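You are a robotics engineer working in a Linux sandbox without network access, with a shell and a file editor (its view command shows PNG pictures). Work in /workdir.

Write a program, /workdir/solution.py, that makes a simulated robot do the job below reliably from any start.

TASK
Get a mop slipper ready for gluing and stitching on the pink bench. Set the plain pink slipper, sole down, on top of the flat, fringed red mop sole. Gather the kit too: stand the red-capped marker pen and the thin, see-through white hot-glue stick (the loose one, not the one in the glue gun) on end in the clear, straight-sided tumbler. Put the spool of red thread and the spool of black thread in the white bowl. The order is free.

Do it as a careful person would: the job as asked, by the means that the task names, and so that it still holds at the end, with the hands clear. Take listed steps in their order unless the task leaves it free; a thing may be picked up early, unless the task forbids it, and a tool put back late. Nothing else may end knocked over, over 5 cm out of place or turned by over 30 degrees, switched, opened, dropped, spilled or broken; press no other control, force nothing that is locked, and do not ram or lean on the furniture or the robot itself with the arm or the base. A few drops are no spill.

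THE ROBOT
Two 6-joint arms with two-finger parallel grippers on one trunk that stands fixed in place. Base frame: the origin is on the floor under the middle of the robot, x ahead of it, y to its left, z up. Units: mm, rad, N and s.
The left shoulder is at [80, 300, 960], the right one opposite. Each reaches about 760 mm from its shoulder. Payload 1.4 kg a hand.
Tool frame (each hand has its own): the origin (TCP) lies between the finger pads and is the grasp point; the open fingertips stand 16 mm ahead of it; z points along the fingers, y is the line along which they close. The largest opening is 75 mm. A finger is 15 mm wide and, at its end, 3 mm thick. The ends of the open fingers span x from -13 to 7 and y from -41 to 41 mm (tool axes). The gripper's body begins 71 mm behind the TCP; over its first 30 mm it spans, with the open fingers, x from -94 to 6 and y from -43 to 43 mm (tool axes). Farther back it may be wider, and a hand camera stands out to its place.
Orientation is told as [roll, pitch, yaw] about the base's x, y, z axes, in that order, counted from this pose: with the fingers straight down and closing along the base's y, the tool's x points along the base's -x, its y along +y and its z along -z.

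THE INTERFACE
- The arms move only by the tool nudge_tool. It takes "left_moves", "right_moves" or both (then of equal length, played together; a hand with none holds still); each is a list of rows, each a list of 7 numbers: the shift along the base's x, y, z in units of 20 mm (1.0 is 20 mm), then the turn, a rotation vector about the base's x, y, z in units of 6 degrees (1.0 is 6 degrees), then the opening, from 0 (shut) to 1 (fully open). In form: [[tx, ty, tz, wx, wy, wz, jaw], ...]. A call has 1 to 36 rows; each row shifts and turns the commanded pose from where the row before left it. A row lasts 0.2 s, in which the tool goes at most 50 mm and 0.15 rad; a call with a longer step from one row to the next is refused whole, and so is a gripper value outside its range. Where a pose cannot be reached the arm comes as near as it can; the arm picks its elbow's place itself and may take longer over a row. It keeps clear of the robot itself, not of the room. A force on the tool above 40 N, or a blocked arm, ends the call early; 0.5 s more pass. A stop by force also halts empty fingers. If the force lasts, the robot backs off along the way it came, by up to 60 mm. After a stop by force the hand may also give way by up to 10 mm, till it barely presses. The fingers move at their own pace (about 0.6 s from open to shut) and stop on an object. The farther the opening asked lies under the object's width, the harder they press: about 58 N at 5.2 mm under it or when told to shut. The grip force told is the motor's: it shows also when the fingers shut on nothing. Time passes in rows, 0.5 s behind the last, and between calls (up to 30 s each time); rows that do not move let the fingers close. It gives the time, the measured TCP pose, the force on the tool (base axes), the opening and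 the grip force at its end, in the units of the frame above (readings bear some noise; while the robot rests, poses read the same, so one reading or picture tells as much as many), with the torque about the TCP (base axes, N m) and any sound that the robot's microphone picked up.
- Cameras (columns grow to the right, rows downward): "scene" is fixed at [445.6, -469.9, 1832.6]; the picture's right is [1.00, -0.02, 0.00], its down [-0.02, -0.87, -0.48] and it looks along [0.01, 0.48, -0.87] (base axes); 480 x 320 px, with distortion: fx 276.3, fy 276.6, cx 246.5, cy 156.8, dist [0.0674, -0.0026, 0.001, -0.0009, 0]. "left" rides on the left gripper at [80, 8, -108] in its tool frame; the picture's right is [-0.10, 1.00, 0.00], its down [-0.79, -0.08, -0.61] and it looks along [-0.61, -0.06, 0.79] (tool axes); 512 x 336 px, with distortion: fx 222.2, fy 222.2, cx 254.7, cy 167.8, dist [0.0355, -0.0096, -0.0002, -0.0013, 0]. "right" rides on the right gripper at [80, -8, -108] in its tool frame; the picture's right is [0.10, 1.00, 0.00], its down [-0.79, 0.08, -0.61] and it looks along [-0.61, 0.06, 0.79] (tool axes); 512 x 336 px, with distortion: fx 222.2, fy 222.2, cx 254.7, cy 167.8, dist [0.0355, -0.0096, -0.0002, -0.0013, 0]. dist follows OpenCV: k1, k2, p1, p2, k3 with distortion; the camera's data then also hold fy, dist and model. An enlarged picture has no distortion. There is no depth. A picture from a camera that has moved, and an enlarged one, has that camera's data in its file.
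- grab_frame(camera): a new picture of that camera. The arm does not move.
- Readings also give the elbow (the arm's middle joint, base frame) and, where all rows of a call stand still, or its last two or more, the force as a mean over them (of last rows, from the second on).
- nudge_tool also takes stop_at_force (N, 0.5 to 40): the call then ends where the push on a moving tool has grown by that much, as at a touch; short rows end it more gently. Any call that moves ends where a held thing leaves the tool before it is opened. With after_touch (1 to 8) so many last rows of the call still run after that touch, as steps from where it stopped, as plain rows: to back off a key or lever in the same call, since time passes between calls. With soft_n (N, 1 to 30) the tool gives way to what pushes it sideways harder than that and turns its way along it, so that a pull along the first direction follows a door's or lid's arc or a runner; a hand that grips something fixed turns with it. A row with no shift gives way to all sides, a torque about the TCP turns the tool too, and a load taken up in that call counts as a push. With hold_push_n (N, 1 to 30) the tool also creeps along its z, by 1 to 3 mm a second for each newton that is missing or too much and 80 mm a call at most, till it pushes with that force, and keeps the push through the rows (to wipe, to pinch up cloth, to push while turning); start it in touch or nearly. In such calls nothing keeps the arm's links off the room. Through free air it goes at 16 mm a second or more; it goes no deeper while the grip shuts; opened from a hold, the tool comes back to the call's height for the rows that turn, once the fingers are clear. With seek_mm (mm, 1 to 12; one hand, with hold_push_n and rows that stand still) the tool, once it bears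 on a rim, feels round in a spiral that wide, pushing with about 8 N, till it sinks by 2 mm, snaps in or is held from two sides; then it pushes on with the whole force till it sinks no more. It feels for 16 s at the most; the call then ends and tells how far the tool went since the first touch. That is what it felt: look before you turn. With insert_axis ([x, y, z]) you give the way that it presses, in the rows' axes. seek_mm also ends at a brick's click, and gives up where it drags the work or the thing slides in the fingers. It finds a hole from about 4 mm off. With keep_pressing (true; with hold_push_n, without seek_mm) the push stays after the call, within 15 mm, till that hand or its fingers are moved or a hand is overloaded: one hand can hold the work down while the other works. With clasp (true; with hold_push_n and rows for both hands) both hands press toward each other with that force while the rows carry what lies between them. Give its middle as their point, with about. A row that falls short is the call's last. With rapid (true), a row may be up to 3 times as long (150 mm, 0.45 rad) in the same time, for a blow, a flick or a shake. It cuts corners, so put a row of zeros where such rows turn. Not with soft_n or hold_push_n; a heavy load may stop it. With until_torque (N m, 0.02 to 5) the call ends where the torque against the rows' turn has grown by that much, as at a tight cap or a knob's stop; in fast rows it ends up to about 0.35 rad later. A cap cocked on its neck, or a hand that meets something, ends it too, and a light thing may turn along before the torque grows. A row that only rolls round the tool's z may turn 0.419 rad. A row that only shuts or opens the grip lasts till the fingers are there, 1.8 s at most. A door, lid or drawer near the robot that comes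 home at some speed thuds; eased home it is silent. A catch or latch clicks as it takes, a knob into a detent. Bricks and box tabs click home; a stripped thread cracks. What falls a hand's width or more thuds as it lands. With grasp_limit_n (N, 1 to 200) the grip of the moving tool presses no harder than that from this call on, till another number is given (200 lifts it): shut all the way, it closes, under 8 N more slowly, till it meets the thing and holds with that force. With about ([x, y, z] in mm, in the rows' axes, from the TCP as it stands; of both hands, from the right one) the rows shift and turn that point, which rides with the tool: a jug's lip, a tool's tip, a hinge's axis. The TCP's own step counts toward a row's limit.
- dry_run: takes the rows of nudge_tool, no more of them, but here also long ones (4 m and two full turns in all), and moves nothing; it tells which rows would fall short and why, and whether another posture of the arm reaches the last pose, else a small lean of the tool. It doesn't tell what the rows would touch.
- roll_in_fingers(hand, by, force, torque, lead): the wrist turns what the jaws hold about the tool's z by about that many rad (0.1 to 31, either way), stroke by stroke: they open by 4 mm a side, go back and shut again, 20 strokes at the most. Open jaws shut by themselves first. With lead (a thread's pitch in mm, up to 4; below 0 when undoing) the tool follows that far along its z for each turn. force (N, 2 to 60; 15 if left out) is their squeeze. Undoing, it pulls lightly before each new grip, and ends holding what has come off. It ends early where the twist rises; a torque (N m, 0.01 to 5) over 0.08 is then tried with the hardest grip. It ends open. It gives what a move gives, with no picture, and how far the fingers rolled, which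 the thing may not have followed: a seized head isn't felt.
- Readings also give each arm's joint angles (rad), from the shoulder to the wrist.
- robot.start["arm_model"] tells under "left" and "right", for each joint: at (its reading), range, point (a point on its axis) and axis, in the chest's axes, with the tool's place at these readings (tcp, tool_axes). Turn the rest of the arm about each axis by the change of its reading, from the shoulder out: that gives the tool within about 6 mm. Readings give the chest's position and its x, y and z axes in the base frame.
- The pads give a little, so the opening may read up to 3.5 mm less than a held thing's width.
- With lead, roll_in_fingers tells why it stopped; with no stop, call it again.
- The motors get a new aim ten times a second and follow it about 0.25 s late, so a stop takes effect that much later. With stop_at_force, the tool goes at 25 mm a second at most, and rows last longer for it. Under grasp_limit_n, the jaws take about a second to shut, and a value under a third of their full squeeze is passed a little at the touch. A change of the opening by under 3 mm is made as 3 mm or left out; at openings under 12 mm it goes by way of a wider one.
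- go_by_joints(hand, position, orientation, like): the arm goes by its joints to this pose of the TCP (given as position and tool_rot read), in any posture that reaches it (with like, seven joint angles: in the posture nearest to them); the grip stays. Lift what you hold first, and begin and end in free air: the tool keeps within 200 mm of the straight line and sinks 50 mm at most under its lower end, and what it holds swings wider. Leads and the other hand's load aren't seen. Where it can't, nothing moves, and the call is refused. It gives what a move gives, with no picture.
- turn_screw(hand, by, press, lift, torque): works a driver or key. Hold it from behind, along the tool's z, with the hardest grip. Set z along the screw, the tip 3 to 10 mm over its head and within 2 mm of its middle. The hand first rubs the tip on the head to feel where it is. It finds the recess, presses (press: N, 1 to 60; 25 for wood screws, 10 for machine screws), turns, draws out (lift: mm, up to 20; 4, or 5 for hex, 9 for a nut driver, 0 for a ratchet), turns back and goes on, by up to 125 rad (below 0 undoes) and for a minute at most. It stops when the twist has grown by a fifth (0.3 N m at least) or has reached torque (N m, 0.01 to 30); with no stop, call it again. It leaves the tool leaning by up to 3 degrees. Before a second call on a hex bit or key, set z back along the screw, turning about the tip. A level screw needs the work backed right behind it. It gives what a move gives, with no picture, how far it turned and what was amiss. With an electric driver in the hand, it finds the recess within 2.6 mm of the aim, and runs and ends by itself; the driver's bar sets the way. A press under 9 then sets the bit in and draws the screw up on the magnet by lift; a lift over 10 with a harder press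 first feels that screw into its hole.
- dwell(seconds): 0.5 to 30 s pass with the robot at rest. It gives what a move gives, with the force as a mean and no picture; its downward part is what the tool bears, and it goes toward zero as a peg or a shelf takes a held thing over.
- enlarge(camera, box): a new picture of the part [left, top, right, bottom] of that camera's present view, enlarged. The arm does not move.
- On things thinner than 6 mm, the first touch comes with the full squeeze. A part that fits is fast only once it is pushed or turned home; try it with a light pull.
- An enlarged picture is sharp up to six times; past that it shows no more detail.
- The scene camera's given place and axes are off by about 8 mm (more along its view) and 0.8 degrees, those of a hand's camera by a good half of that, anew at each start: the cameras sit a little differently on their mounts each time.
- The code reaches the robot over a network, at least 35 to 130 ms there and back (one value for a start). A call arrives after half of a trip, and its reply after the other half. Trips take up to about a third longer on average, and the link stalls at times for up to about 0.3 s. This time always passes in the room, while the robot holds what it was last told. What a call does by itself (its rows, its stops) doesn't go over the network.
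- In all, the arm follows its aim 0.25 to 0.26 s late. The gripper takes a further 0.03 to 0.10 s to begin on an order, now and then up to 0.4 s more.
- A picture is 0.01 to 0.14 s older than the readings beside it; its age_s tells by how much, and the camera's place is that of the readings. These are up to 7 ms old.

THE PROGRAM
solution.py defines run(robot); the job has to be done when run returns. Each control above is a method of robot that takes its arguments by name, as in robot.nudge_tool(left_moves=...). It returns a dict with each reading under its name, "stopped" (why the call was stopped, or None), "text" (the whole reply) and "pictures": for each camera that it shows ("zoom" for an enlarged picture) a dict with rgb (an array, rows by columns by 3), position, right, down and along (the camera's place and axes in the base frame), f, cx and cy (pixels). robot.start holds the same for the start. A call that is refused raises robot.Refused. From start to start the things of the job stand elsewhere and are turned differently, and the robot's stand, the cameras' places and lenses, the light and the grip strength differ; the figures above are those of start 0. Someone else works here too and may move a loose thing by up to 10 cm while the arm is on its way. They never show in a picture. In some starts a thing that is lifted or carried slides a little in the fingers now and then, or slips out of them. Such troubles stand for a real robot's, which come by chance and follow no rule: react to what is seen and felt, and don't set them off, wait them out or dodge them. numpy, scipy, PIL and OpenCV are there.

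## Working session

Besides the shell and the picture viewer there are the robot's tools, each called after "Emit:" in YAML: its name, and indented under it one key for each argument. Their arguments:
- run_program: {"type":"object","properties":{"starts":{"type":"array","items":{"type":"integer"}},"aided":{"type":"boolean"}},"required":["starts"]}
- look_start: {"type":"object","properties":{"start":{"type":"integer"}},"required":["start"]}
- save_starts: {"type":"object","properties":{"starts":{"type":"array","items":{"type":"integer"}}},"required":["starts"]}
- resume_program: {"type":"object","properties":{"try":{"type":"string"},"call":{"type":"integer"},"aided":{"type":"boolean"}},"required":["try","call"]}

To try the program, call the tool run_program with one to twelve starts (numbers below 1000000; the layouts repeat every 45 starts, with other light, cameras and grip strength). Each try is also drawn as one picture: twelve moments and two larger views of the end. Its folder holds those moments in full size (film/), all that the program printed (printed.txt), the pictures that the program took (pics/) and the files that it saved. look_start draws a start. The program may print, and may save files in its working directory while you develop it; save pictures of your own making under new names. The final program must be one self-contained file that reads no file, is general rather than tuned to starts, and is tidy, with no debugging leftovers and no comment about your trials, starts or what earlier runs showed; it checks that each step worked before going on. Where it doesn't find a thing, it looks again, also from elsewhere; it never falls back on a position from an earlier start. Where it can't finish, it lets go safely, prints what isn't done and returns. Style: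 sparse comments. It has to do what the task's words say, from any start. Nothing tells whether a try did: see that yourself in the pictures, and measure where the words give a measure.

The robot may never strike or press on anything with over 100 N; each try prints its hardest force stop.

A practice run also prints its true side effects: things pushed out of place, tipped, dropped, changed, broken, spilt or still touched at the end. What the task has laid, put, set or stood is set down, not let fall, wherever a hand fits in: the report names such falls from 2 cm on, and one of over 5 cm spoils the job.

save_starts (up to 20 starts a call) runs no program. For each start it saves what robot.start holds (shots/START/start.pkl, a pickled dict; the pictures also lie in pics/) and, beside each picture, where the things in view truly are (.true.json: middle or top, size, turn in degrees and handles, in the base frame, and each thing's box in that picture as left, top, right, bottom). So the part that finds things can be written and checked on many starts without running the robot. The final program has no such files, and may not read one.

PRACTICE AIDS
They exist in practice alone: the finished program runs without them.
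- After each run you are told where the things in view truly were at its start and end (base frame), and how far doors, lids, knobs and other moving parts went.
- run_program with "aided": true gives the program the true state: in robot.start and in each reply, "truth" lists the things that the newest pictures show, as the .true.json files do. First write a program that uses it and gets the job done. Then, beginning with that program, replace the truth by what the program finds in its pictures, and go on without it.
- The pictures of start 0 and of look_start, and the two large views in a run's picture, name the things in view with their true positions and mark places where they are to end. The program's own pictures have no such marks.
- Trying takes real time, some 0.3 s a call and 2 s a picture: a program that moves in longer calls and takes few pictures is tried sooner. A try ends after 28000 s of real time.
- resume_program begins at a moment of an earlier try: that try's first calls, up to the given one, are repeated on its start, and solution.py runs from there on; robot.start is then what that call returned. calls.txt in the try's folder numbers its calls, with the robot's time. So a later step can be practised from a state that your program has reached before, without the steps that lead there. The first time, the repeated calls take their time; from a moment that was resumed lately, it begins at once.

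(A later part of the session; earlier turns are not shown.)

```bash
cd /workdir; cat src/d_arm.py
```

```text
# ---------------------------------------------------------------- moving

class Setback(Exception):
    """A step did not go as planned."""


class Arm:
    """Moves the fingers to true poses, allowing for the joints' friction and play."""
    FRICTION = rad([.19, .52, .42, .36, .3, .28])
    PLAY = rad([.14, .05, .05, .05, .05, .05])
    WIDEST = 75.0

    def __init__(self, robot, hand, world):
        self.robot, self.hand, self.world = robot, hand, world
        self.reading = self.aim = self.q = ik(hand, read_pose(robot.start, hand))[0]
        self.gap = robot.start[hand + '_finger_gap']
        self.jaw = self.opening = self.WIDEST   # the gap asked for, and the one before the last grip
        self.held = self.grip = None    # the thing in the fingers, and its pose in the tool's axes

    @property
    def tool(self):
        return self.world.tool(self.hand, self.q)

    def send(self, twists, **options):
        """Plays shifts and turns of the commanded pose, each in as few rows as it takes."""
        splits = np.ceil(np.maximum(norm(twists[:, :3], axis=1) / 48, norm(twists[:, 3:], axis=1) / .145) + 1e-9)
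        rows = np.repeat(twists / splits[:, None], splits.astype(int), 0) / np.repeat([20, rad(6)], 3)
        for part in np.array_split(rows, -(-len(rows) // 36)):
            moves = np.c_[part, np.full(len(part), self.jaw / self.WIDEST)].tolist()
            reply = self.robot.nudge_tool(**{self.hand + '_moves': moves}, **options)
            self.reading = ik(self.hand, read_pose(reply, self.hand))[0]
            self.q = np.clip(self.q, self.reading - self.PLAY, self.reading + self.PLAY)
            self.gap = reply[self.hand + '_finger_gap']
            lost = self.held and (self.gap < 2.5 or 'left the tool' in str(reply['stopped']))
            if lost:
                self.world.x[self.held.slot][:2] = self.tool[:2, 3]
                self.held = None
            if reply['stopped']:
                self.aim = self.reading
            if reply['stopped'] or lost:
                raise Setback(reply['stopped'] or 'the fingers are empty')

    def follow(self, path, touching=False):
        """Plays a list of joint vectors, one a row."""
        lead, last, aims = self.aim - self.q, self.q, [self.aim]
        full = self.FRICTION + self.PLAY
        for q in path:
            lead = np.clip(lead + 4 * (q - last), np.minimum(lead, -full), np.maximum(lead, full))
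            aims.append(q + lead)
            last = q
        poses = fk(self.hand, np.array(aims))
        self.aim = aims[-1]
        self.send(np.array([twist_between(a, b) for a, b in zip(poses, poses[1:])] + [np.zeros(6)]))
        lag = twist_between(poses[-1], fk(self.hand, self.reading))
        if norm(lag[:3]) > 35 or norm(lag[3:]) > rad(6):
            self.send(np.tile(lag / 5, (5, 1)))
            self.aim = self.reading
            raise Setback('something is in the way')
        if not touching:
            # Near full stretch, a millimetre of reach is degrees at the elbow.
            slack = 1.8 * self.FRICTION + np.array([0, .5, 1, .55, 0, 0]) * .012 / max(np.sin(self.reading[2]), .15)
            self.aim = np.clip(self.aim, self.reading - slack, self.reading + slack)

    @staticmethod
    def timing(A, B, pace):
        twist = twist_between(A, B)
        rows = int(1.5 * max(norm(twist[:3]), 330 * norm(twist[3:])) / pace) + 1
        t = np.arange(1, rows + 1)[:, None] / rows
        return t * t * (3 - 2 * t), twist

    def line(self, A, B, pace):
        share, twist = self.timing(A, B, pace)
        return self.world.joints(self.hand, twisted(A, share * twist))[0]

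    def swing(self, A, B, pace):
        a, b = self.world.joints(self.hand, np.array([A, B]))[0]
        return a + self.timing(A, B, pace)[0] * (b - a)

    def go(self, T, pace=14, within=0, touching=False):
        """Goes straight to a pose, and corrects until `within` so many mm; in free air, height matters less."""
        for _ in range(1 if not within else 3 if touching else 4):
            self.follow(self.line(self.tool, T, pace), touching)
            if norm((self.tool[:3, 3] - T[:3, 3]) * [1, 1, .7 if touching else .35]) < within:
                break

    def set_jaw(self, gap, **options):
        self.jaw = min(gap, self.WIDEST)
        self.send(np.zeros((2, 6)), **options)

    def shut(self):
        """Grips, and waits for the fingers to come to rest on what gives way."""
        self.opening = self.jaw
        for _ in range(5):
            before = self.gap
            self.set_jaw(0, grasp_limit_n=30)
            if before - self.gap < 1.5 and self.gap < self.opening - 5:
                break


# ---------------------------------------------------------------- planning

Move = namedtuple('Move', 'cost pose entry gap haul', defaults=[None])


def gripper_distance(points, gap):
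    x, y, z = points[..., 0], np.abs(points[..., 1]), points[..., 2]
    back, out = 16 - z, y - gap / 2
    finger = np.maximum.reduce([-back, back - 88, x - 7, .83 * (-7 - .66 * back - x), -out, .95 * (out - 3 - .31 * back)])
    body = np.maximum.reduce([x - 8, -94 - x, y - 48, z + 58, -101 - z])
    wrist = np.sqrt((x + 43) ** 2 + y * y + (z - np.clip(z, -260, -100)) ** 2) - 38
    off_rod = np.maximum(y - 6, 0) ** 2 + (z + 110) ** 2
    rod = np.sqrt((x - np.clip(x, 0, 80)) ** 2 + off_rod) - 7
    camera = np.sqrt((x - 80) ** 2 + off_rod) - 20
    return np.minimum.reduce([finger, body, wrist, rod, camera])


def gripper_floor(poses, gap):
    """Height above the bench of the gripper's lowest point, the fingertips apart."""
    return np.min([apply(poses, points[points[:, 2] < 0])[..., 2].min(-1) - padding
                   for points, padding in gripper_parts(gap)], 0) - BENCH


def clearance(poses, gap, obstacles):
    clear = gripper_floor(poses, gap) + 3
    if len(poses) and len(obstacles):
        middle = poses[:, :3, 3].mean(0)
        near = np.float32(obstacles[norm(obstacles - middle, axis=1) < 230 + np.ptp(poses[:, :3, 3], axis=0).max()])
        for k in range(0, len(poses) if len(near) else 0, 100):
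            local = apply(np.float32(inv(poses[k:k + 100])), near)
            clear[k:k + 100] = np.minimum(clear[k:k + 100], gripper_distance(local, gap).min(1))
    return clear


def shortfall(value, wanted, scale, least):
    """A cost that grows as a margin falls under what is wanted, and is infinite under the least."""
    return np.where(value < least, np.inf, (np.maximum(wanted - value, 0) / scale) ** 2)


def bearing(hand, point):
    return np.arctan2(*(point - base(hand))[1::-1])


class Planner:
    """Chooses poses of the fingers that the arm can reach with the gripper clear of everything."""

    def __init__(self, world):
        self.world = world

    def obstacles(self, but=()):
        clouds = [apply(self.world.place(t), t.shape.cloud) for t in self.world.known(but)]
        return np.vstack(clouds + [self.world.contents(t) for t in self.world.known(but)] + [np.zeros((0, 3))])

    def strain(self, hand, poses):
        q, spare = self.world.joints(hand, poses)
        return shortfall(spare, 14, 9, .3) + shortfall(joint_margin(q), .15, .1, .015)

    def raised(self, hand, T, height):
        """The pose above T, leant outward as far as the arm needs to get there."""
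        T = shifted(T, height * Z)
        lean = rad(np.arange(0, 70, 2))
        poses = about(T, T[:3, 3], turn(turn(Z, bearing(hand, T[:3, 3])) @ -Y, lean))
        return poses[np.argmin(np.minimum(self.strain(hand, poses), 1e3) + 25 * lean)]

    def ranked(self, hand, poses, cost, gaps, obstacles, count=1, way=Z, lifts=(0, 22, 50)):
        """The cheapest poses that can be reached, and left along `way`, with the gripper clear."""
        cost = cost + self.strain(hand, poses)
        way = np.broadcast_to(way, (len(poses), 3))
        order = np.argsort(cost)[:np.isfinite(cost).sum()]
        moves = []
        for part in np.array_split(order, len(order) // 150 + 1):
            if not len(part) or (len(moves) >= count and moves[count - 1][0] < cost[part[0]]):
                break
            for gap in gaps:
                k, clear = part, np.full(len(part), np.inf)
                for lift in lifts:
                    clear = np.minimum(clear, clearance(shifted(poses[k], lift * way[k]), gap, obstacles))
                    k, clear = k[clear > .5], clear[clear > .5]
                tight = shortfall(clear, 12, 3.5, 0) + shortfall(clear, 4, 1, 0)
                moves += [(c, i, gap) for c, i in zip(cost[k] + tight, k)]
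            moves.sort()
        return [Move(c, poses[i], way[i], gap) for c, i, gap in moves[:count]]

    def grasps(self, arm, thing, count, ends=(0,), shift=0):
        """Ways to take a thing; a pen is taken at one of `ends`, in mm from its middle."""
        shape, place = thing.shape, shifted(self.world.place(thing), shift)
        obstacles = np.vstack([self.obstacles([thing]), apply(place, shape.cloud)])
        if isinstance(shape, Lathe) and not shape.lying:
            swing, pitch, roll, height, depth = grid(
                rad(np.r_[-120:-30:15, -30:31:10, 45:121:15]), rad(np.r_[-12:48:6, 48:78:3]),
                rad([0, -16, 16, -30, 30, -40, 40]), (28, 36), (4, 9))
            R = pointing(bearing(arm.hand, place[:3, 3]) + swing, pitch, roll)
            poses = pose(place[:3, 3] + height[:, None] * Z - depth[:, None] * R[:, :, 2], R)
            cost = .5 * swing ** 2 + (pitch - .35) ** 2 + 14 * roll ** 2 + .3 * (height > 30) + ((depth - 4) / 3.5) ** 2
            cost = cost + shortfall(height + (16 - depth) * R[:, 2, 2] - 34 * np.abs(R[:, 2, 1]), 10, 3, 5)
            gaps = (64, 48)
        else:
            if isinstance(shape, Convex):
                # The slipper has upright sides only at the back of its vamp.
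                middle, tips, gaps = shape.rest + 40, shape.rest + 33, (75,)
                ends, tilts, skews = (-14, -3), (0, -6, 6), (0, -8, 8)
                obstacles = self.obstacles([thing])
            else:
                middle, tips, gaps = shape.radius, max(0, .45 * (shape.radius - 4)), 2 * shape.radius + np.array([28, 15])
                tilts, skews = np.array([0, -.5, .5, -1, 1]) * min(1.7 * shape.radius, 14), (0,)
            flip, pitch, tilt, skew, end = grid((0, np.pi), rad(np.arange(-36, 62, 4)), rad(tilts), rad(skews), ends)
            R = turn(X, tilt) @ pointing(flip + skew, pitch)
            anchor = np.c_[7 * np.clip(pitch / rad(30), -1, 1), 0 * pitch, 16 + 0 * pitch]
            height = tips + 7 * np.abs(np.sin(pitch)) - anchor[:, 0] * np.sin(pitch) + 8 * np.abs(tilt)
            point = np.c_[end, (middle - height) * np.tan(tilt), height]
            poses = place @ pose(point - (R @ anchor[..., None])[..., 0], R)
            cost = 1.5 * pitch ** 2 + 1.5 * (tilt / np.max(rad(tilts))) ** 2 + 200 * skew ** 2
            if isinstance(shape, Convex):
                own = gripper_distance(apply(inv(poses), apply(place, shape.cloud)), 400).min(1)
                cost = cost + shortfall(own, 8, 4, -3) + (end - ends[0]) / 3
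        if norm(arm.tool[:3, 3] - place[:3, 3]) < 190:
            cost = cost + np.minimum(6 * norm(rotvec(poses[:, :3, :3] @ arm.tool[:3, :3].T), axis=1), 1.5)
        return self.ranked(arm.hand, poses, cost, gaps, obstacles, count)

    def into_tumbler(self, hand, thing, grip):
        shape, tumbler = thing.shape, self.world.things['tumbler']
        centre, (floor, rim) = self.world.place(tumbler)[:3, 3], tumbler.shape.profile[1:]
        axis = grip[:3, 0]
        middle = apply(grip, shape.radius * Z)[0]
        axis = axis * np.sign(axis @ middle)
        foot = middle + shape.half * axis
        facing = bearing(hand, centre)
        lean, toward, spin = np.c_[grid((0,), (0,), rad(np.arange(0, 360, 12))),
                                   grid(rad([7, 14, 20]), rad(np.arange(0, 360, 45)), rad(np.arange(0, 360, 12)))]
        up = turn(Z, facing + toward) @ turn(Y, lean) @ Z
        R = aligned(Z, up) @ turn(Z, spin) @ aligned(axis, -Z)
        # The first pen keeps to one side, and the second to where there is most room.
        sides = (turn(Z, facing + rad(np.arange(0, 360, 20))) @ -Y)[:, :2]
        inside = self.world.contents(tumbler)
        side = sides[cKDTree(inside[:, :2]).query(centre[:2] + 14 * sides)[0].argmax() if len(inside) else 0]
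        poses, costs, ways = [], [], []
        for offset, drop in product((9, 4, 0), (1, 7, 13, 18, 28, 38)):
            run = (rim[1] - floor[1] - drop) * up[:, :2] / up[:, 2:]
            low = offset * side - run / 2
            room = np.minimum(floor[0] - norm(low, axis=1), rim[0] - 2 - norm(low + run, axis=1)) - shape.radius
            point = centre + np.c_[low, floor[1] + drop + shape.radius * np.sin(lean)]
            poses.append(pose(point - R @ foot, R))
            costs.append(shortfall(room, 12, 3.5, 3) + 8 * lean ** 2 + (drop / 20) ** 3 + (9 - offset) / 9)
            ways.append(up)
        poses, costs, ways = map(np.concatenate, (poses, costs, ways))
        costs = costs + self.strain(hand, shifted(poses, (rim[1] + 15) * ways))
        return self.ranked(hand, poses, costs, (2 * shape.radius + 13,), self.obstacles([thing]), 1, ways, (0, 30))

    def into_bowl(self, hand, thing, grip):
        bowl = self.world.things['bowl']
        centre = self.world.place(bowl)[:3, 3]
        facing = bearing(hand, centre)
        swing, pitch, roll, toward, out = grid(rad([-90, -65, -40, -20, 0, 20, 40, 65, 90]), rad(np.arange(0, 78, 5.5)),
                                               rad([0, -22, 22, -44, 44]), rad(np.arange(0, 360, 45)), (17, 28, 40))
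        R = pointing(facing + swing, pitch, roll)
        cloud = apply(grip, thing.shape.cloud[::5])
        spot = out[:, None] * (turn(Z, facing + toward) @ X)
        body = (cloud - cloud.mean(0)) @ np.swapaxes(R, 1, 2) + spot[:, None]
        spot[:, 2] = (np.interp(norm(body[..., :2], axis=2), *bowl.shape.profile.T) - body[..., 2]).max(1)
        poses = pose(centre + spot - R @ cloud.mean(0), R)
        tilt = np.arccos(np.minimum(np.abs((R @ grip[:3, :3] @ thing.shape.frame[:3, 2])[:, 2]), 1))
        cost = .3 * swing ** 2 + roll ** 2 + np.minimum(30 * tilt ** 2, 2) + tilt + ((out - 17) / 12) ** 2
        inside = self.world.contents(bowl)
        if len(inside):
            apart = cKDTree(inside[:, :2]).query((centre + spot)[:, :2])[0] - thing.shape.radius
            cost = cost + shortfall(apart, 5, 3, -99)
        else:
            cost = cost + .5 * (1 - np.cos(toward))
        drops = np.array([-2, 5, 11, 18, 32])
        poses = shifted(poses, drops[:, None, None] * Z).reshape(-1, 4, 4)
        cost = (cost + ((drops[:, None] + 2) / 8) ** 2).ravel()
        return self.ranked(hand, poses, cost, (2 * thing.shape.radius + 10,), self.obstacles([thing]))

    def onto_mop(self, hand, thing, grip):
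        place = self.world.place(self.world.things['mop sole'])
        flip, skew, tilt, pull = grid((0, np.pi), rad([0, -3, 3, -6, 6, -10, 10]), rad(np.arange(0, 19, 2)),
                                      (0, 6, 13, 21))
        facing = turn(Z, bearing(hand, place[:3, 3]))
        R = turn(facing @ -Y, tilt) @ place[:3, :3] @ turn(Z, flip + skew)
        lowest = (R @ slab(SLIPPER_OUTLINE, (thing.shape.rest,)).T)[:, 2].min(1)
        point = place[:3, 3] - pull[:, None] * (facing @ X) + (MOP_TOP + 1 - lowest)[:, None] * Z
        cost = 2 * (flip > 0) + (skew / rad(4)) ** 2 + (tilt / rad(4)) ** 2 + (pull / 5) ** 2
        return self.ranked(hand, pose(point, R) @ inv(grip), cost, (75,), self.obstacles([thing]))

    def onto_bench(self, hand, thing, grip):
        """Sets a held thing on a free part of the bench where it is easy to take again."""
        x, y, yaw = grid(self.world.front + np.arange(0, 220, 25), np.arange(-450, 460, 25), rad(np.arange(0, 360, 20)))
        places = pose(np.c_[x, y, BENCH + 1 - thing.shape.rest + 0 * x], turn(Z, yaw))
        points = apply(places, thing.shape.cloud[::len(thing.shape.cloud) // 25])[..., :2]
        obstacles = self.obstacles([thing])
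        room = cKDTree(obstacles[:, :2]).query(points)[0].min(1)
        goal = self.world.things[GOALS[thing.name]]
        out = places[:, :2, 3] - base('left' if self.world.x[goal.slot][1] > 0 else 'right')[:2]
        askew = np.sin(yaw - np.arctan2(out[:, 1], out[:, 0])) * (len(thing.shape.yaws) > 1)
        cost = (shortfall(room, 70, 18, 15) + shortfall(points[..., 0].min(1) - self.world.front, 15, 15, -25)
                + shortfall(-norm(out, axis=1), -540, 50, -9e3) + 4 * askew ** 2
                + norm(places[:, :2, 3] - self.world.x[thing.slot][:2], axis=1) / 150)
        gap = min(2 * thing.shape.radius + 15, Arm.WIDEST)
        return self.ranked(hand, places @ inv(grip), cost, (gap,), obstacles)

    def setting(self, hand, thing, grip, aside):
        """The best way to set a held thing in its place (or aside), or None."""
        way = {'bowl': self.into_bowl, 'tumbler': self.into_tumbler, 'mop sole': self.onto_mop}[GOALS[thing.name]]
        return next(iter((self.onto_bench if aside else way)(hand, thing, grip)), None)

    def taking(self, arm, thing, aside):
        """The grasp that is best for both taking a thing and setting it in its place (or aside), or None."""
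        if GOALS[thing.name] == 'tumbler':
            end = thing.shape.half - 1.4 * thing.shape.radius - 4
            grasps = [g for share in ((-1, -.5, 0, .5, 1) if aside else (-1, 1))
                      for g in self.grasps(arm, thing, 2 if aside else 14, (share * end,))]
        else:
            grasps = self.grasps(arm, thing, 3 if aside or GOALS[thing.name] == 'bowl' else 40)
        best = None
        for grasp in sorted(grasps, key=lambda g: g.cost):
            if best and grasp.cost >= best.cost:
                break
            grip = inv(grasp.pose) @ self.world.place(thing)
            setting = self.setting(arm.hand, thing, grip, aside)
            if setting and (not best or grasp.cost + setting.cost < best.cost):
                best = grasp._replace(cost=grasp.cost + setting.cost)
        return best

    def drawing(self, arm, thing):
        """How to draw a thing, by the shut fingers on its top, to where it is easier to take; or None."""
        obstacles = self.obstacles([thing])
        cloud = apply(self.world.place(thing), thing.shape.cloud)
        top = cloud[cloud[:, 2] > cloud[:, 2].max() - 1.5].mean(0)
        facing = bearing(arm.hand, top)
        swing, pitch, roll, beyond = grid(rad(np.arange(-60, 61, 10)), rad(np.arange(24, 79, 6)),
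                                          rad(np.arange(-90, 91, 22.5)), (7, 0, -7))
        R = pointing(facing + swing, pitch, roll)
        poses = pose(top + beyond[:, None] * (turn(Z, facing) @ X) - 3 * Z - 16 * R[:, :, 2], R)
        cost = swing ** 2 + ((7 - beyond) / 7) ** 2 + self.strain(arm.hand, shifted(poses, -6 * Z))
        poses, cost = poses[cost < np.inf], cost[cost < np.inf]
        cost = cost + shortfall(clearance(poses, 0, obstacles), 12, 3.5, 3)
        poses, cost = poses[cost < np.inf], cost[cost < np.inf]
        moves = []
        for heading in turn(Z, facing + rad(np.arange(60, 301, 30))) @ X if len(poses) else ():
            swept = cloud[::4] + np.array([20, 40, 65])[:, None, None] * heading
            room = cKDTree(obstacles[:, :2]).query(swept[..., :2])[0].min() if len(obstacles) else np.inf
            grasps = self.grasps(arm, thing, 1, shift=50 * heading) if room > 5 else []
            for grasp in grasps:
                more = grasp.cost + shortfall(room, 25, 10, 0) + self.strain(arm.hand, shifted(poses, 50 * heading))
                moves += [m._replace(entry=Z, haul=50 * heading)
                          for m in self.ranked(arm.hand, poses, cost + more, (0,), obstacles, 1, heading)]
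        return min(moves, key=lambda m: m.cost, default=None)

    def choose(self, arms, things):
        """The next (arm, thing, means): the first easy one, else the least hard; None if nothing can be done."""
        options = []
        for (means, bias), thing in product((('direct', 0), ('aside', 14), ('draw', 12)), things):
            bias += (4 + bias / 4) * thing.tries + 30 * (means == 'draw' and thing.shape.lying)
            # The marker comes last, as it stands out of the tumbler.
            bias += 18 * (thing.name == 'marker' and len(things) > 1)
            for arm in sorted(arms, key=lambda a: -SIDE[a.hand] * self.world.x[thing.slot][1]):
                if options and min(o[0] for o in options) < max(bias, 8):
                    break
                move = self.drawing(arm, thing) if means == 'draw' else self.taking(arm, thing, means == 'aside')
                if move:
                    options.append((move.cost + bias, arm, thing, means))
        return min(options, key=lambda o: o[0])[1:] if options else None

    def route(self, arm, goal):
        """Joint path to a pose: up, across above everything, and down."""
        obstacles = self.obstacles()
        best = None
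        for height in np.arange(0, 180, 20):
            level = max(arm.tool[2, 3], goal[2, 3]) + height
            A, B = (self.raised(arm.hand, T, level - T[2, 3]) if level > T[2, 3] + 5 else T for T in (arm.tool, goal))
            poses = self.world.tool(arm.hand, arm.swing(A, B, 20))
            clear = clearance(poses, arm.gap, obstacles)
            if arm.held:
                # What is held may pivot between the pads on the way.
                cloud = apply(pose(R=turn(Y, rad([-11, 0, 11]))) @ arm.grip, arm.held.shape.cloud[::3])
                load = apply(poses, cloud.reshape(-1, 3))
                clear = np.minimum(clear, load[..., 2].min(1) - BENCH)
                if len(obstacles):
                    clear = np.minimum(clear, cKDTree(obstacles).query(load, distance_upper_bound=40)[0].min(1) - 4)
            away = np.minimum(*(norm(poses[:, :3, 3] - T[:3, 3], axis=1) for T in (arm.tool, goal)))
            margin = (clear - np.minimum(3 + .3 * away, 16 if arm.held else 28)).min()
            if best is None or margin > best[0] + 1:
                best = (margin, np.vstack([arm.line(arm.tool, A, 22), arm.swing(A, B, 36), arm.line(B, goal, 22)]))
            if margin > 0:
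                break
        return best[1]
```

```bash
cd /workdir; cat src/e_job.py; cat dev/tail.py
```

```text
# ---------------------------------------------------------------- the job

class Job:
    # Vantage points of the right hand (x, y, z, pitch, roll); the left hand's are mirrored.
    VANTAGES = [(400, -250, 995, 14, 0), (480, -170, 990, 27, 30), (490, -360, 990, 27, -35)]
    FURTHER = [(450, -200, 1090, 25, 0), (480, -60, 990, 30, -20), (560, -250, 1000, 40, 60), (480, -450, 990, 30, 10),
               (330, -250, 990, 5, 0)]
    ENTRY = {'bowl': 66, 'tumbler': 115, 'mop sole': 45}

    def __init__(self, robot):
        self.robot = robot
        self.world = Map(robot.start)
        self.planner = Planner(self.world)
        self.arms = {hand: Arm(robot, hand, self.world) for hand in SIDE}
        self.items = [self.world.things[name] for name in GOALS]
        self.plain = {}

    def goal(self, thing):
        return self.world.things[GOALS[thing.name]]

    # ---- looking

    def view(self, camera, reply):
        view = View(next(iter(reply['pictures'].values())), camera)
        if camera in SIDE:
            view.joints = self.arms[camera].q
        view.pose = self.world.eye(view, self.world.x)
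        for arm in self.arms.values():
            if arm.held and camera in (arm.hand, 'scene'):
                view.paint(view.robot, apply(arm.tool @ arm.grip, arm.held.shape.cloud), 5, 254)
            if camera == arm.hand:
                for points, _ in gripper_parts(arm.gap)[:3]:
                    view.paint(view.robot, apply(arm.tool, points), 3, 255)
            elif camera == 'scene':
                for points, padding in gripper_parts(arm.gap):
                    view.paint(view.robot, apply(arm.tool, points), padding + 4, 255)
                joints = skeleton(arm.hand, arm.q)
                view.paint(view.robot, joints[:2], 55, 255)
                view.paint(view.robot, joints[1:], 75, 255)
        if camera not in self.plain:
            uv = view.project(grid(np.arange(520, 850, 15), np.arange(-450, 500, 15), (BENCH,)).T)
            uv = uv[view.inside(uv)]
            self.plain[camera] = np.median(view.sample(view.rgb, uv[view.sample(view.robot, uv) == 0]), 0)
        view.plain = self.plain[camera]
        return view

    def snap(self, camera):
        return self.view(camera, self.robot.grab_frame(camera=camera))

    def zoom(self, point, width, height=35):
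        """The scene camera's enlarged view round a point over the bench."""
        wide = View(self.robot.start['pictures']['scene'], 'scene')
        wide.pose = self.world.eye(wide, self.world.x)
        point = np.r_[point[:2], BENCH + height]
        half = max(40, width / 2 * wide.scale(point)) * np.array([1, 2 / 3])
        middle = np.clip(wide.project(point[None])[0], half, wide.size - half)
        return self.view('scene', self.robot.enlarge(camera='scene', box=np.r_[middle - half, middle + half].tolist()))

    def close_up(self, thing):
        return self.zoom(self.world.x[thing.slot], 640 if isinstance(thing.shape, Convex) else 480,
                         110 if thing.name == 'tumbler' else 35)

    def overview(self):
        return [self.zoom(np.array(p), 640) for p in product((540, 740), (-380, -120, 140, 410))]

    def locate(self, thing, views):
        """Searches round a thing's last place, and all over the bench once that has failed."""
        near = self.world.x[thing.slot].any() and (thing.searches < 2 or thing.stowed is not None)
        support, shape, place = self.world.search(thing, views, 280 if near else np.inf)
        if support > thing.proof:
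            self.world.put(thing, shape, place, 8)

    def review(self, views, *targets):
        """Takes pictures into the map, and follows up the things that are not where they were."""
        seen = [self.world.fuse(view) for view in views]
        for thing in self.world.known():
            support, share = np.array([s.get(thing, (0, 0)) for s in seen]).T
            support, share = support @ share / max(share.sum(), 1e-6), share.sum()
            if share < .35 or support > (.93 if thing in targets else min(.5, thing.proof)):
                continue
            better, shape, place = self.world.search(thing, views, 140 if support < .7 else 25)
            if better > max(thing.proof, support + .03):
                self.world.put(thing, shape, place, 6)
                for view in views:
                    self.world.fuse(view)
            elif support < min(.3, thing.proof / 2) and share > .6 and (thing in targets or not targets):
                thing.known = False

    def look_around(self):
        views = self.overview()
        self.review(views)
        for thing in self.world.things.values():
            if not thing.known and not thing.done and all(thing is not arm.held for arm in self.arms.values()):
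                self.locate(thing, views)

    def vantage(self, arm, x, y, z, pitch, roll):
        point = np.array([x, -y * SIDE[arm.hand], z], float)
        T = pose(point, pointing(bearing(arm.hand, point), rad(pitch), -rad(roll) * SIDE[arm.hand]))
        self.travel(arm, T)
        return self.snap(arm.hand)

    def survey(self):
        for arm in self.arms.values():
            if arm.tool[2, 3] < BENCH + 120:
                arm.go(shifted(arm.tool, [-60, 0, 80]), 30)
            self.park(arm)
        self.snap('scene')
        views = self.overview()
        for thing in self.world.things.values():
            self.locate(thing, views)
        for view in views:
            self.world.fuse(view)
        for arm in self.arms.values():
            views = [self.vantage(arm, *v) for v in self.VANTAGES]
            self.world.fuse_fingertips(views, arm.gap)
            self.review(views)
            for thing in self.world.things.values():
                if not thing.known:
                    self.locate(thing, views)
            self.park(arm)

    def find(self, thing):
        """Looks for a thing with the arms out of the way, and then from each hand."""
        thing.searches += 1
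        self.look_around()
        for arm in sorted(self.arms.values(), key=lambda a: -SIDE[a.hand] * self.world.x[thing.slot][1]):
            for vantage in self.VANTAGES + self.FURTHER:
                if thing.known or thing.done:
                    break
                view = self.vantage(arm, *vantage)
                self.review([view])
                self.locate(thing, [view])
                thing.done = thing in self.items and self.world.in_place(thing, view)
            self.park(arm)

    def check(self, thing):
        """Sees whether a thing is where it belongs, or else where it is."""
        if not thing.known and thing.stowed is None:
            self.look_around()
        goal = self.goal(thing)
        views = [self.close_up(goal)]
        if thing.known and norm((self.world.x[thing.slot] - self.world.x[goal.slot])[:2]) > 60:
            views.append(self.close_up(thing))
        self.review(views, thing, goal)
        thing.done = self.world.in_place(thing, views[0])

    # ---- handling

    def travel(self, arm, T):
        arm.follow(self.planner.route(arm, T))

    def park(self, arm):
        T = pose((235, 300 * SIDE[arm.hand], 975), pointing(0, 0))
        if norm(arm.tool[:3, 3] - T[:3, 3]) > 40:
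            self.travel(arm, T)

    def rise(self, arm, height, pace=12):
        arm.go(self.planner.raised(arm.hand, arm.tool, height), pace)

    def look(self, arm, target):
        """Brings the target's place and a held pen's grip up to date."""
        views = [self.close_up(target)]
        if target.name != 'tumbler':
            views.insert(0, self.snap(arm.hand))
        self.review(views, target)
        if not target.known:
            raise Setback(f'the {target.name} has gone')
        if target.name == 'tumbler' and arm.tool[2, 3] > BENCH + 190:
            support, grip = self.world.in_hand(arm.held, arm.tool, arm.grip, views[0])
            if support > .5:
                arm.grip = grip

    def last_look(self, arm, target, move):
        """The planned pose, corrected by a look from close by."""
        before = self.world.place(target)
        self.look(arm, target)
        after = self.world.place(target)
        if norm(after[:3, 3] - before[:3, 3]) > 10 or (after[:3, 0] @ before[:3, 0] < .98):
            raise Setback(f'the {target.name} has moved')
        return after @ inv(before) @ move.pose

    def approach(self, arm, target, plan, height):
        """Hovers over the planned pose until a fresh look at the target agrees with the plan."""
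        for attempt in range(5):
            move = plan()
            if move is None:
                raise Setback(f'no way to reach the {target.name}')
            hover = self.planner.raised(arm.hand, shifted(move.pose, height * (move.entry - Z)), height)
            twist = twist_between(arm.tool, hover)
            if not arm.held and arm.jaw != move.gap:
                arm.set_jaw(move.gap)
            if attempt and norm(twist[:3]) < 30 and norm(twist[3:]) < .25:
                arm.go(hover, within=2)
                return move
            self.travel(arm, hover)
            self.look(arm, target)
        raise Setback(f'the {target.name} does not keep its place')

    def take(self, arm, thing, aside):
        move = self.approach(arm, thing, lambda: self.planner.taking(arm, thing, aside), 70)
        above = thing.shape.cloud[:, 2].max() + BENCH + 6 - apply(move.pose, 16 * Z)[0, 2]
        arm.go(self.planner.raised(arm.hand, move.pose, above), within=2)
        T = self.last_look(arm, thing, move)
        arm.go(self.planner.raised(arm.hand, T, above), within=1.2)
        if thing.name == 'glue stick':
            arm.go(shifted(T, -4 * Z), 6, touching=True)
        else:
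            arm.go(T, 7, within=2, touching=True)
        grip = inv(T) @ self.world.place(thing)
        self.world.loosen(thing, 8)
        arm.shut()
        if abs(arm.gap - 2 * thing.shape.radius + 1) > 4.5 if isinstance(thing.shape, Lathe) else arm.gap < 15:
            raise Setback(f'the fingers missed the {thing.name}')
        arm.held, arm.grip = thing, shifted(grip, (inv(arm.tool) @ T)[:3, 3] * [1, 0, 1])
        thing.known, thing.stowed = False, None
        self.rise(arm, 45, 10)

    def set_down(self, arm, thing, aside):
        def plan():
            return self.planner.setting(arm.hand, thing, arm.grip, aside)

        goal = self.goal(thing)
        if aside:
            move = plan()
            if move is None:
                raise Setback(f'no room for the {thing.name}')
            self.travel(arm, self.planner.raised(arm.hand, move.pose, 45))
        elif goal.known:
            move = self.approach(arm, goal, plan, self.ENTRY[goal.name])
        else:
            raise Setback(f'the {goal.name} is not to be seen')
        arm.go(shifted(move.pose, 12 * move.entry), 12, within=1.5)
        T = move.pose if aside else self.last_look(arm, goal, move)
        try:
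            arm.go(T, 5, within=3, touching=True)
        except Setback:
            if not arm.held or norm(arm.tool[:3, 3] - T[:3, 3]) > 18:
                raise
        self.let_go(arm, move.gap, None if aside else goal)

    def let_go(self, arm, gap, goal=None):
        thing, place, arm.held = arm.held, arm.tool @ arm.grip, None
        if goal is None:
            self.world.put(thing, thing.shape if thing.shape.lying else SHAPES[thing.name][0], place, 8)
        elif goal.name == 'mop sole':
            self.world.put(thing, SHAPES[thing.name][1], place, 8)
        else:
            thing.stowed = shifted(place, -self.world.place(goal)[:3, 3])
        arm.set_jaw(gap)
        self.rise(arm, 65)

    def deliver(self, arm, thing, aside):
        self.take(arm, thing, aside)
        lifted = arm.tool
        for attempt in range(4):
            try:
                return self.set_down(arm, thing, aside or attempt == 3)
            except Setback:
                if not arm.held:
                    raise
                self.rise(arm, max(20, lifted[2, 3] + 160 * (GOALS[thing.name] == 'tumbler') + 30 - arm.tool[2, 3]))
                self.travel(arm, lifted)
                self.look_around()
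        arm.go(shifted(lifted, -45 * Z), 7, touching=True)
        self.let_go(arm, arm.opening)

    def draw(self, arm, thing):
        move = self.approach(arm, thing, lambda: self.planner.drawing(arm, thing), 50)
        arm.go(self.planner.raised(arm.hand, move.pose, 18), within=2)
        pressed = shifted(self.last_look(arm, thing, move), -6 * Z)
        self.world.x[thing.slot][:2] += move.haul[:2]
        self.world.loosen(thing, 20)
        arm.follow(np.vstack([arm.line(arm.tool, pressed, 4), arm.line(pressed, shifted(pressed, move.haul), 4)]), True)
        self.rise(arm, 45)

    def withdraw(self, arm):
        """Lets go where the hand is, if it is down among the things, and parks."""
        for _ in range(3):
            try:
                if arm.held:
                    low = apply(arm.tool @ arm.grip, arm.held.shape.cloud)[:, 2].min()
                    arm.go(shifted(arm.tool, (BENCH - low) * Z), 7, touching=True)
                    self.let_go(arm, arm.opening)
                if arm.jaw == 0:
                    arm.set_jaw(arm.opening if arm.gap > 2 else 14)
                if arm.tool[2, 3] < BENCH + 80:
                    self.rise(arm, 50)
                return self.park(arm)
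            except (Setback, self.robot.Refused):
                continue

    def step(self):
        """Sees to one thing. False when nothing more can be done."""
        pending = [t for t in self.items if not t.done and t.tries < 7]
        wanted = [t for t in self.world.things.values() if t in pending or (pending and t not in self.items)]
        for thing in wanted:
            if not thing.known and not thing.done and not thing.searches:
                self.find(thing)
        choice = self.planner.choose(self.arms.values(), [t for t in pending if t.known and self.goal(t).known])
        if choice is None:
            missing = [t for t in wanted if not t.known and not t.done and t.searches < 2]
            for thing in missing[:1]:
                self.find(thing)
            return bool(missing)
        arm, thing, means = choice
        thing.tries += 1
        with suppress(Setback):
            if means == 'draw':
                self.draw(arm, thing)
            else:
                self.deliver(arm, thing, means == 'aside')
        self.withdraw(arm)
        self.check(thing)
        return True

    def still_holds(self):
        """Looks once more at all that was done."""
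        done = [t for t in self.items if t.done]
        for thing in done:
            self.check(thing)
        return all(t.done for t in done)

    def work(self):
        surveyed = False
        for _ in range(40):
            try:
                if not surveyed:
                    self.survey()
                    surveyed = True
                if not self.step() and self.still_holds():
                    break
            except (Setback, self.robot.Refused):
                for arm in self.arms.values():
                    self.withdraw(arm)


def run(robot):
    job = Job(robot)
    job.work()
    for thing in job.items:
        if not thing.done:
            print(f'Not done: the {thing.name} is not in its place ({GOALS[thing.name]}).')


# ===== development logging =====
import pickle as _pk, time as _tm, traceback as _tb
np.set_printoptions(precision=1, suppress=True, linewidth=220)
_NOTES = []
_LOG = []
def _note(*a):
    _NOTES.append('%3d ' % len(_LOG) + ' '.join(str(x) for x in a))
class _Proxy:
    def __init__(s, r): s._r = r; s.start = r.start; s.Refused = r.Refused; _LOG.append(('start', None, r.start))
    def __getattr__(s, n):
        def f(**k):
            rep = getattr(s._r, n)(**k); _LOG.append((n, k, rep))
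            if rep.get('stopped'): _note('STOPPED', rep['stopped'])
            return rep
        return f
def _short(x):
    if isinstance(x, Thing): return x.name
    if isinstance(x, Arm): return x.hand
    if isinstance(x, Move): return 'Move(c%.1f p%s pitch%.0f gap%.0f)' % (x.cost, x.pose[:3, 3], np.degrees(np.arccos(-x.pose[2, 2].clip(-1, 1))), x.gap)
    if isinstance(x, np.ndarray) and x.shape == (4, 4): return str(x[:3, 3])
    if isinstance(x, (list, tuple)): return '[' + ','.join(_short(y) for y in x) + ']'
    if isinstance(x, dict): return ' '.join('%s:%s' % (_short(k)[:5], _short(v)) for k, v in x.items() if not (isinstance(v, tuple) and v[1] == 0))
    if isinstance(x, (float, np.floating)): return '%.2f' % x
    if isinstance(x, View): return x.camera
    if isinstance(x, Shape): return 'lying' if x.lying else 'rest' if x.rest else 'S'
    if callable(x): return 'f'
    return str(x)
def _wrap(cls, name, show_args=True, extra=None):
    if not hasattr(cls, name): return
    f = getattr(cls, name)
    def g(self, *a, **k):
        try: r = f(self, *a, **k)
        except Setback as e:
            if not getattr(e, 'told', 0): _note('SETBACK in', name, e); e.told = 1
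            raise
        if extra != 'quiet': _note(name, _short([x for x in a if not isinstance(x, list)]) if show_args else '', '->', _short(r) if r is not None else '', extra(self, a, k, r) if extra else '')
        return r
    setattr(cls, name, g)
_VIEWS = []
def _fz(w, a, k, r):
    v = a[0]
    _VIEWS.append((len(_LOG), v.camera, np.uint8(v.rgb), v.pose.copy(), v.f, v.centre, v.dist, v.plain, v.robot, {t.name: (SHAPES[t.name].index(t.shape), w.x[t.slot].copy()) for t in w.known()}))
    return ''
def _force(s): return next(r for n, k, r in _LOG[::-1] if 'left_position' in r)[s.hand + '_ft_force']
_wrap(Map, 'fuse', extra=_fz); _wrap(Map, 'search'); _wrap(Map, 'fuse_fingertips', extra=lambda w, a, k, r: w.x[w.SLOTS[a[0][0].camera]][9:12])
_wrap(Arm, 'go', extra=lambda s, a, k, r: 'err %s F %s gap %s n=%s' % (s.tool[:3, 3] - a[0][:3, 3], _force(s), s.gap, k.get('within')) + ' ' + _held(s))
_wrap(Arm, 'set_jaw', extra=lambda s, a, k, r: 'gap %s at %s' % (s.gap, s.tool[:3, 3]))
_wrap(Planner, 'taking'); _wrap(Planner, 'drawing', extra=lambda s, a, k, r: r and r.haul)
for _n in ('approach', 'take', 'set_down', 'deliver', 'draw', 'withdraw', 'find', 'look', 'last_look', 'let_go', 'look_around', 'still_holds'): _wrap(Job, _n)
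for _n in ('in_place', 'in_bowl', 'in_tumbler'): _wrap(Map, _n)
_wrap(Planner, 'choose', False)
_HAND = []
_wrap(Map, 'in_hand', False, extra=lambda w, a, k, r: (_HAND.append((len(_LOG), a[0].name, a[1], a[2], r, a[3].pose, a[3].robot)), 'turn %s shift %s' % (np.degrees(rotvec(r[1][:3, :3] @ a[2][:3, :3].T)), r[1][:3, 3] - a[2][:3, 3]))[1])
_wrap(Job, 'travel', extra=lambda s, a, k, r: 'err %s gap %s' % (a[0].tool[:3, 3] - a[1][:3, 3], a[0].gap) + ' ' + _held(a[0]))
_wrap(Job, 'survey', extra=lambda s, a, k, r: '\n'.join([''] + ['    %s %s %s' % (h, np.degrees(s.world.x[Map.SLOTS[h]][:6]), s.world.x[Map.SLOTS[h]][6:12]) for h in SIDE] + ['    ' + ' '.join('%s %s' % (t.name[:5], s.world.x[t.slot] * [1, 1, 57.3]) for t in s.world.known())]))
def _truth():
    T = next((r['truth'] for n, k, r in _LOG[::-1] if r.get('truth')), [])
    return T
_TN = {'slipper': 'right-foot plain slipper', 'bowl': 'white bowl', 'marker': 'marker pen', 'red spool': 'thread spool', 'black spool': 'thread spool'}
def _tell(thing, near):
    c = [t for t in _truth() if t['name'] == _TN.get(thing.name, thing.name)]
    if not c: return ''
    t = min(c, key=lambda t: norm(np.array(t['centre']) - near))
    return 'TRUE %s foot %.0f tilt %s yaw %.0f d=%s' % (t['centre'], t['foot_top_z'][0], t['tilt'], t['yaw'], np.array(t['centre']) - near)
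def _held(arm):
    if not arm.held: return ''
    T = arm.tool @ arm.grip
    c = arm.held.shape.cloud
    return _tell(arm.held, apply(T, (c.max(0) + c.min(0)) / 2 * [0, 0, 1])[0])
_run = run
def run(robot):
    t0 = _tm.process_time()
    try:
        p = _Proxy(robot); _run(p)
        if robot.start.get('truth'): p.grab_frame(camera='scene')
    except Exception:
        _note(_tb.format_exc()); raise
    finally:
        _note('cpu %.0f' % (_tm.process_time() - t0))
        open('notes.txt', 'w').write('\n'.join(_NOTES) + '\n'); _pk.dump(_LOG, open('log.pkl', 'wb')); _pk.dump(_HAND, open('hand.pkl', 'wb'))
        _pk.dump([v[:2] + (None,) + v[3:8] + (None, v[9]) for v in _VIEWS], open('views.pkl', 'wb'))
```

```bash
cd /workdir/dev; cat n.sh s.py v.py; ls ../runs | tail -15; ./n.sh 017_start18 '^156 choose' 60 260
```

```text
#!/bin/bash
# n.sh RUN from-pattern count
awk -v p="$2" -v n="${3:-20}" 'f==0 && $0~p {f=1} f&&c++<n' /workdir/runs/$1/notes.txt | sed -e 's/  */ /g; s/\[ /[/g; s/ \]/]/g; s/\.0\b//g; s/ n=None//; s/ -> *$//' | cut -c1-${4:-200}
"""verdict per run: python3 dev/s.py PREFIX"""
import sys,glob,pickle,re,numpy as np
def verdict(d):
    L=pickle.load(open(d+'/log.pkl','rb')); N=open(d+'/notes.txt').read()
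    out=[];bad=[]
    T=L[-1][2].get('truth') or []
    g=lambda n:[t for t in T if t['name']==n]
    xy=lambda a,b:np.hypot(*(np.array(a['centre'])-b['centre'])[:2])
    if T:
        try:
            s,m=g('right-foot plain slipper')[0],g('mop sole')[0]
            dy=(s['yaw']-m['yaw']+180)%360-180
            out.append('sl %2.0f/%4.0f/%d'%(xy(s,m),dy,s['tilt']))
            if xy(s,m)>25 or min(abs(dy),180-abs(dy))>15 or s['tilt']>8 or not 812<s['foot_top_z'][0]<820: bad.append('slipper')
        except IndexError: bad.append('slipper?')
        b=g('white bowl')
        for s in g('thread spool'):
            out.append('sp %2.0f/%2d'%(xy(s,b[0]),s['tilt']))
            if xy(s,b[0])>60 or s['foot_top_z'][0]>850: bad.append('spool')
        if len(g('thread spool'))<2: bad.append('spool?')
        t=g('tumbler')
        for n in('marker pen','glue stick'):
            if (not g(n) or not t): (out if n=='glue stick' and 'glue' not in open(d+'/printed.txt').read() else bad).append(n[:2]+'?');continue
            s=g(n)[0]; out.append('%s %2.0f/%d/%.0f'%(n[:2],xy(s,t[0]),s['tilt'],s['foot_top_z'][0]-800))
            if xy(s,t[0])>30 or s['tilt']<45 or s['foot_top_z'][0]>830 or t[0]['tilt']>5: bad.append(n)
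    sb=re.findall(r'SETBACK in \w+ (.*)',N)
    pr=open(d+'/printed.txt').read().strip().replace('\n','; ')
    return '%-14s %s | %s | t%.0f %s %s %s %s'%(d.split('/')[-1],'OK ' if T and not bad else 'BAD '+','.join(bad) if T else '?',' '.join(out),L[-1][2].get('t',0) or next(r['t'] for n,k,r in L[::-1] if 't' in r),re.findall(r'cpu \d+',N)[-1],'CRASH' if 'Traceback' in N else '',[x[:40] for x in sb] or '',pr[:90])
if __name__=='__main__':
    for p in sys.argv[1:]:
        for d in sorted(glob.glob('/workdir/runs/%s_*'%p),key=lambda d:int(d.split('start')[-1])):
            try: print(verdict(d))
            except FileNotFoundError: print(d,'no log')
"""overlay of fused views: python3 dev/v.py RUN call call ... (call = number in notes of the fuse line; picks camera by suffix e.g. 59r 59s)"""
from u import *
def getview(run,call,cam,nth=-1):
    L=load(run); V=pickle.load(open(f'/workdir/runs/{run}/views.pkl','rb'))
    v=[v for v in V if v[0]==call and v[1][0]==cam][nth]
    for i in range(call-1,0,-1):
        n,k,r=L[i]
        if r.get('pictures') and k.get('camera')==v[1] and np.allclose(pic(r)['cx'],v[5][0]) and np.allclose(pic(r)['f'],v[4][0]): break
    w=View(pic(r),v[1]); w.pose=v[3]; w.plain=v[7]
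    return w,v[9],r
if __name__=='__main__':
    ims=[]
    for a in sys.argv[2:]:
        w,things,r=getview(sys.argv[1],int(a[:-1]),a[-1])
        im=show(w,[(SHAPES[n][k],P(x),None) for n,(k,x) in things.items()],int(os.environ.get('K',2)))
        cv2.putText(im,a,(5,20),0,.7,(255,255,0),2); ims.append(im)
    h=max(i.shape[0] for i in ims);w=max(i.shape[1] for i in ims)
    ims=[cv2.copyMakeBorder(i,0,h-i.shape[0],0,w-i.shape[1],0) for i in ims]
    c=int(os.environ.get('C',2)); ims+=[ims[0]*0]*(-len(ims)%c) if len(ims)>1 else []
    cv2.imwrite('/workdir/dev/a.png',np.vstack([np.hstack(ims[i:i+c]) for i in range(0,len(ims),c)]))
016_start39
016_start41
016_start9
017_start16
017_start18
017_start25
017_start26
017_start27
017_start28
017_start29
017_start30
017_start31
017_start32
017_start33
017_start34
156 choose -> [left,red spool,draw] 
156 drawing [left,red spool] -> Move(c17 p[761.3 19.9 846.5] pitch66 gap0) [-30.8 39.4 0.]
157 set_jaw [0] -> gap 0 at [230.7 299.9 976.4]
158 travel [left,[761.3 19.9 896.5]] -> err [2.2 -1.8 3.2] gap 0 
160 fuse [left] -> red s:[-0.03,1.00] 
160 fuse [scene] -> red s:[0.96,1.00] tumbl:[1.00,0.65] 
160 search [red spool,140] -> [0.49,S,[795.9 -6.1 800.]] 
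160 look [left,red spool]
160 drawing [left,red spool] -> Move(c18.6 p[761.3 19.8 846.5] pitch66 gap0) [-30.8 39.4 0.]
163 go [[761.3 19.8 896.5]] -> err [-1.5 0.1 -0.9] F [-1.9, -1.1, -1.2] gap 0 n=2 
163 approach [left,red spool,f,50] -> Move(c18.6 p[761.3 19.8 846.5] pitch66 gap0) 
167 go [[761.3 19.8 864.5]] -> err [-3. -0.9 -15.9] F [-5.5, 1.6, 0.8] gap 0 n=2 
169 fuse [left] -> bowl:[-0.00,0.06] red s:[-0.18,0.46] 
169 fuse [scene] -> bowl:[1.00,0.05] red s:[0.98,0.68] tumbl:[1.00,0.65] 
169 search [red spool,140] -> [0.48,S,[779.7 8.6 800.]] 
169 look [left,red spool]
169 last_look [left,red spool,Move(c18.6 p[761.3 19.8 846.5] pitch66 gap0)] -> [761.3 19.7 846.5] 
171 go [[724.8 60.1 869.8],12] -> err [-0.9 0.5 1.7] F [4.6, -0.9, -1.5] gap 0 
171 draw [left,red spool]
172 set_jaw [14] -> gap 14 at [723.9 60.6 871.6]
173 go [[723.9 60.6 921.6],12] -> err [-1. 0.3 -4.3] F [0, 0.2, -3.3] gap 14 
174 travel [left,[235. 300. 975.]] -> err [-0.1 -1. 2.] gap 14 
174 withdraw [left]
176 fuse [scene] -> bowl:[1.00,1.00] red s:[-0.00,1.00] 
176 fuse [scene] -> bowl:[1.00,1.00] red s:[0.00,1.00] tumbl:[1.00,0.58] 
176 search [red spool,140] -> [0.94,S,[780.1 9.1 800.]] 
176 fuse [scene] -> bowl:[1.00,1.00] red s:[0.99,1.00] 
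176 fuse [scene] -> bowl:[1.00,1.00] red s:[0.99,1.00] tumbl:[1.00,0.58] 
176 in_place [red spool,scene] -> False 
176 taking [left,red spool,False]
176 taking [right,red spool,False]
176 taking [left,red spool,True]
176 taking [right,red spool,True]
176 drawing [left,red spool] -> Move(c17.5 p[761.2 19.5 846.5] pitch66 gap0) [-7. 49.5 0.]
176 drawing [right,red spool] -> Move(c24.3 p[759.6 0.3 844.9] pitch72 gap0) [-29.9 -40.1 0.]
176 choose -> [left,red spool,draw] 
176 drawing [left,red spool] -> Move(c17.5 p[761.2 19.5 846.5] pitch66 gap0) [-7. 49.5 0.]
177 set_jaw [0] -> gap 0 at [234. 299.1 976.8]
178 travel [left,[761.2 19.5 896.5]] -> err [1. -0.6 4.8] gap 0 
180 fuse [left] -> red s:[-0.01,1.00] 
180 fuse [scene] -> red s:[0.98,1.00] tumbl:[1.00,0.65] 
180 search [red spool,140] -> [0.51,S,[795. -5.2 800.]] 
180 look [left,red spool]
180 drawing [left,red spool] -> Move(c19 p[761.1 19.5 846.5] pitch66 gap0) [-7. 49.5 0.]
181 go [[761.1 19.5 896.5]] -> err [0.2 -0.4 -0.2] F [9.4, -3.5, -1.4] gap 0 n=2 
181 approach [left,red spool,f,50] -> Move(c19 p[761.1 19.5 846.5] pitch66 gap0) 
182 go [[761.1 19.5 864.5]] -> err [0.9 -1.3 3.2] F [-5.3, 2.1, 2] gap 0 n=2 
184 fuse [left] -> bowl:[-0.01,0.10] red s:[-0.21,0.82] 
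184 fuse [scene] -> red s:[0.98,0.82] tumbl:[1.00,0.65] 
184 search [red spool,140] -> [0.32,S,[679.6 27.5 800.]] 
184 look [left,red spool]
184 last_look [left,red spool,Move(c19 p[761.1 19.5 846.5] pitch66 gap0)] -> [761.1 19.5 846.5] 
186 go [[748.2 69.7 867.6],12] -> err [-1.8 0.5 -2.2] F [0.8, -0.8, -2.9] gap 0 
186 draw [left,red spool]
187 set_jaw [14] -> gap 14 at [746.4 70.5 865.3]
188 go [[746.4 70.5 915.3],12] -> err [0.1 -0. -2.9] F [0.3, 0.7, -2.1] gap 14 
189 travel [left,[235. 300. 975.]] -> err [-2.3 -0.2 2.1] gap 14 
189 withdraw [left]
191 fuse [scene] -> bowl:[1.00,1.00] red s:[0.06,1.00] 
191 fuse [scene] -> bowl:[1.00,0.89] red s:[0.04,1.00] tumbl:[1.00,0.35] 
```

```bash
cd /workdir/dev; K=2 C=2 python3 v.py 017_start18 160l 160s 184l 184s; ./n.sh 017_start18 'survey' 6 300; grep -n "fuse \[left\]" ../runs/017_start18/notes.txt | cut -c1-200 | head -30
```

```text
 28 survey []
 left [-0.3 0. 0. 3.4 -2.8 3.2] [-0.1 -0.5 0.3 -8.7 -0.6 2.8]
 right [-0.1 0.1 0. 1.5 -0.3 1.6] [-0. 0.3 0.5 0.6 -2.4 -2.4]
 mop s [702.8 418.4 20.3] bowl [589.8 28.6 0.] slipp [650.1 209.7 -0.1] marke [526.3 -274.9 67.1] red s [779.3 9.2 0.] black [636.2 -86.7 0.] tumbl [776.4 -183.3 0.] glue [534.6 -114.5 132.8]
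 28 taking [left,slipper,False] -> Move(c0.7 p[631.2 209.7 849.8] pitch40 gap75) 
 28 choose -> [left,slipper,direct] 
25: 20 fuse [left] -> mop s:[0.99,0.51] bowl:[1.00,0.28] slipp:[0.97,1.00] marke:[0.98,0.26] glue :[0.83,1.00] 
26: 20 fuse [left] -> mop s:[0.91,0.70] bowl:[0.99,0.91] slipp:[0.91,0.90] black:[0.90,0.64] glue :[0.78,0.71] 
27: 20 fuse [left] -> mop s:[0.93,0.86] bowl:[0.99,0.45] slipp:[0.94,0.80] glue :[0.69,0.74] 
45: 31 fuse [left] -> mop s:[0.89,0.46] bowl:[1.00,0.29] slipp:[-0.01,0.61] red s:[0.91,1.00] 
48: 31 fuse [left] -> mop s:[0.90,0.46] bowl:[1.00,0.29] slipp:[0.91,0.68] red s:[0.91,1.00] 
53: 34 fuse [left] -> mop s:[0.88,0.19] slipp:[0.21,0.61] red s:[0.82,1.00] 
56: 34 fuse [left] -> mop s:[0.89,0.19] slipp:[0.82,0.61] red s:[0.85,1.00] 
63: 41 fuse [left] -> mop s:[0.98,0.19] slipp:[0.52,0.60] red s:[0.88,1.00] 
75: 54 fuse [left] ->  
81: 61 fuse [left] ->  
258:160 fuse [left] -> red s:[-0.03,1.00] 
266:169 fuse [left] -> bowl:[-0.00,0.06] red s:[-0.18,0.46] 
293:180 fuse [left] -> red s:[-0.01,1.00] 
301:184 fuse [left] -> bowl:[-0.01,0.10] red s:[-0.21,0.82] 
328:195 fuse [left] -> red s:[-0.01,1.00] 
336:200 fuse [left] -> bowl:[-0.01,0.11] red s:[-0.11,0.73] 
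363:211 fuse [left] -> red s:[0.01,1.00] 
371:218 fuse [left] -> bowl:[-0.00,0.11] red s:[-0.18,0.82] 
398:229 fuse [left] -> red s:[0.00,1.00] 
406:233 fuse [left] -> bowl:[-0.00,0.11] red s:[-0.11,0.73] 
433:244 fuse [left] -> red s:[-0.00,1.00] 
441:248 fuse [left] -> bowl:[-0.01,0.11] red s:[-0.11,0.73] 
468:259 fuse [left] -> red s:[0.07,1.00] 
476:263 fuse [left] -> bowl:[-0.01,0.11] red s:[-0.12,0.73] 
```

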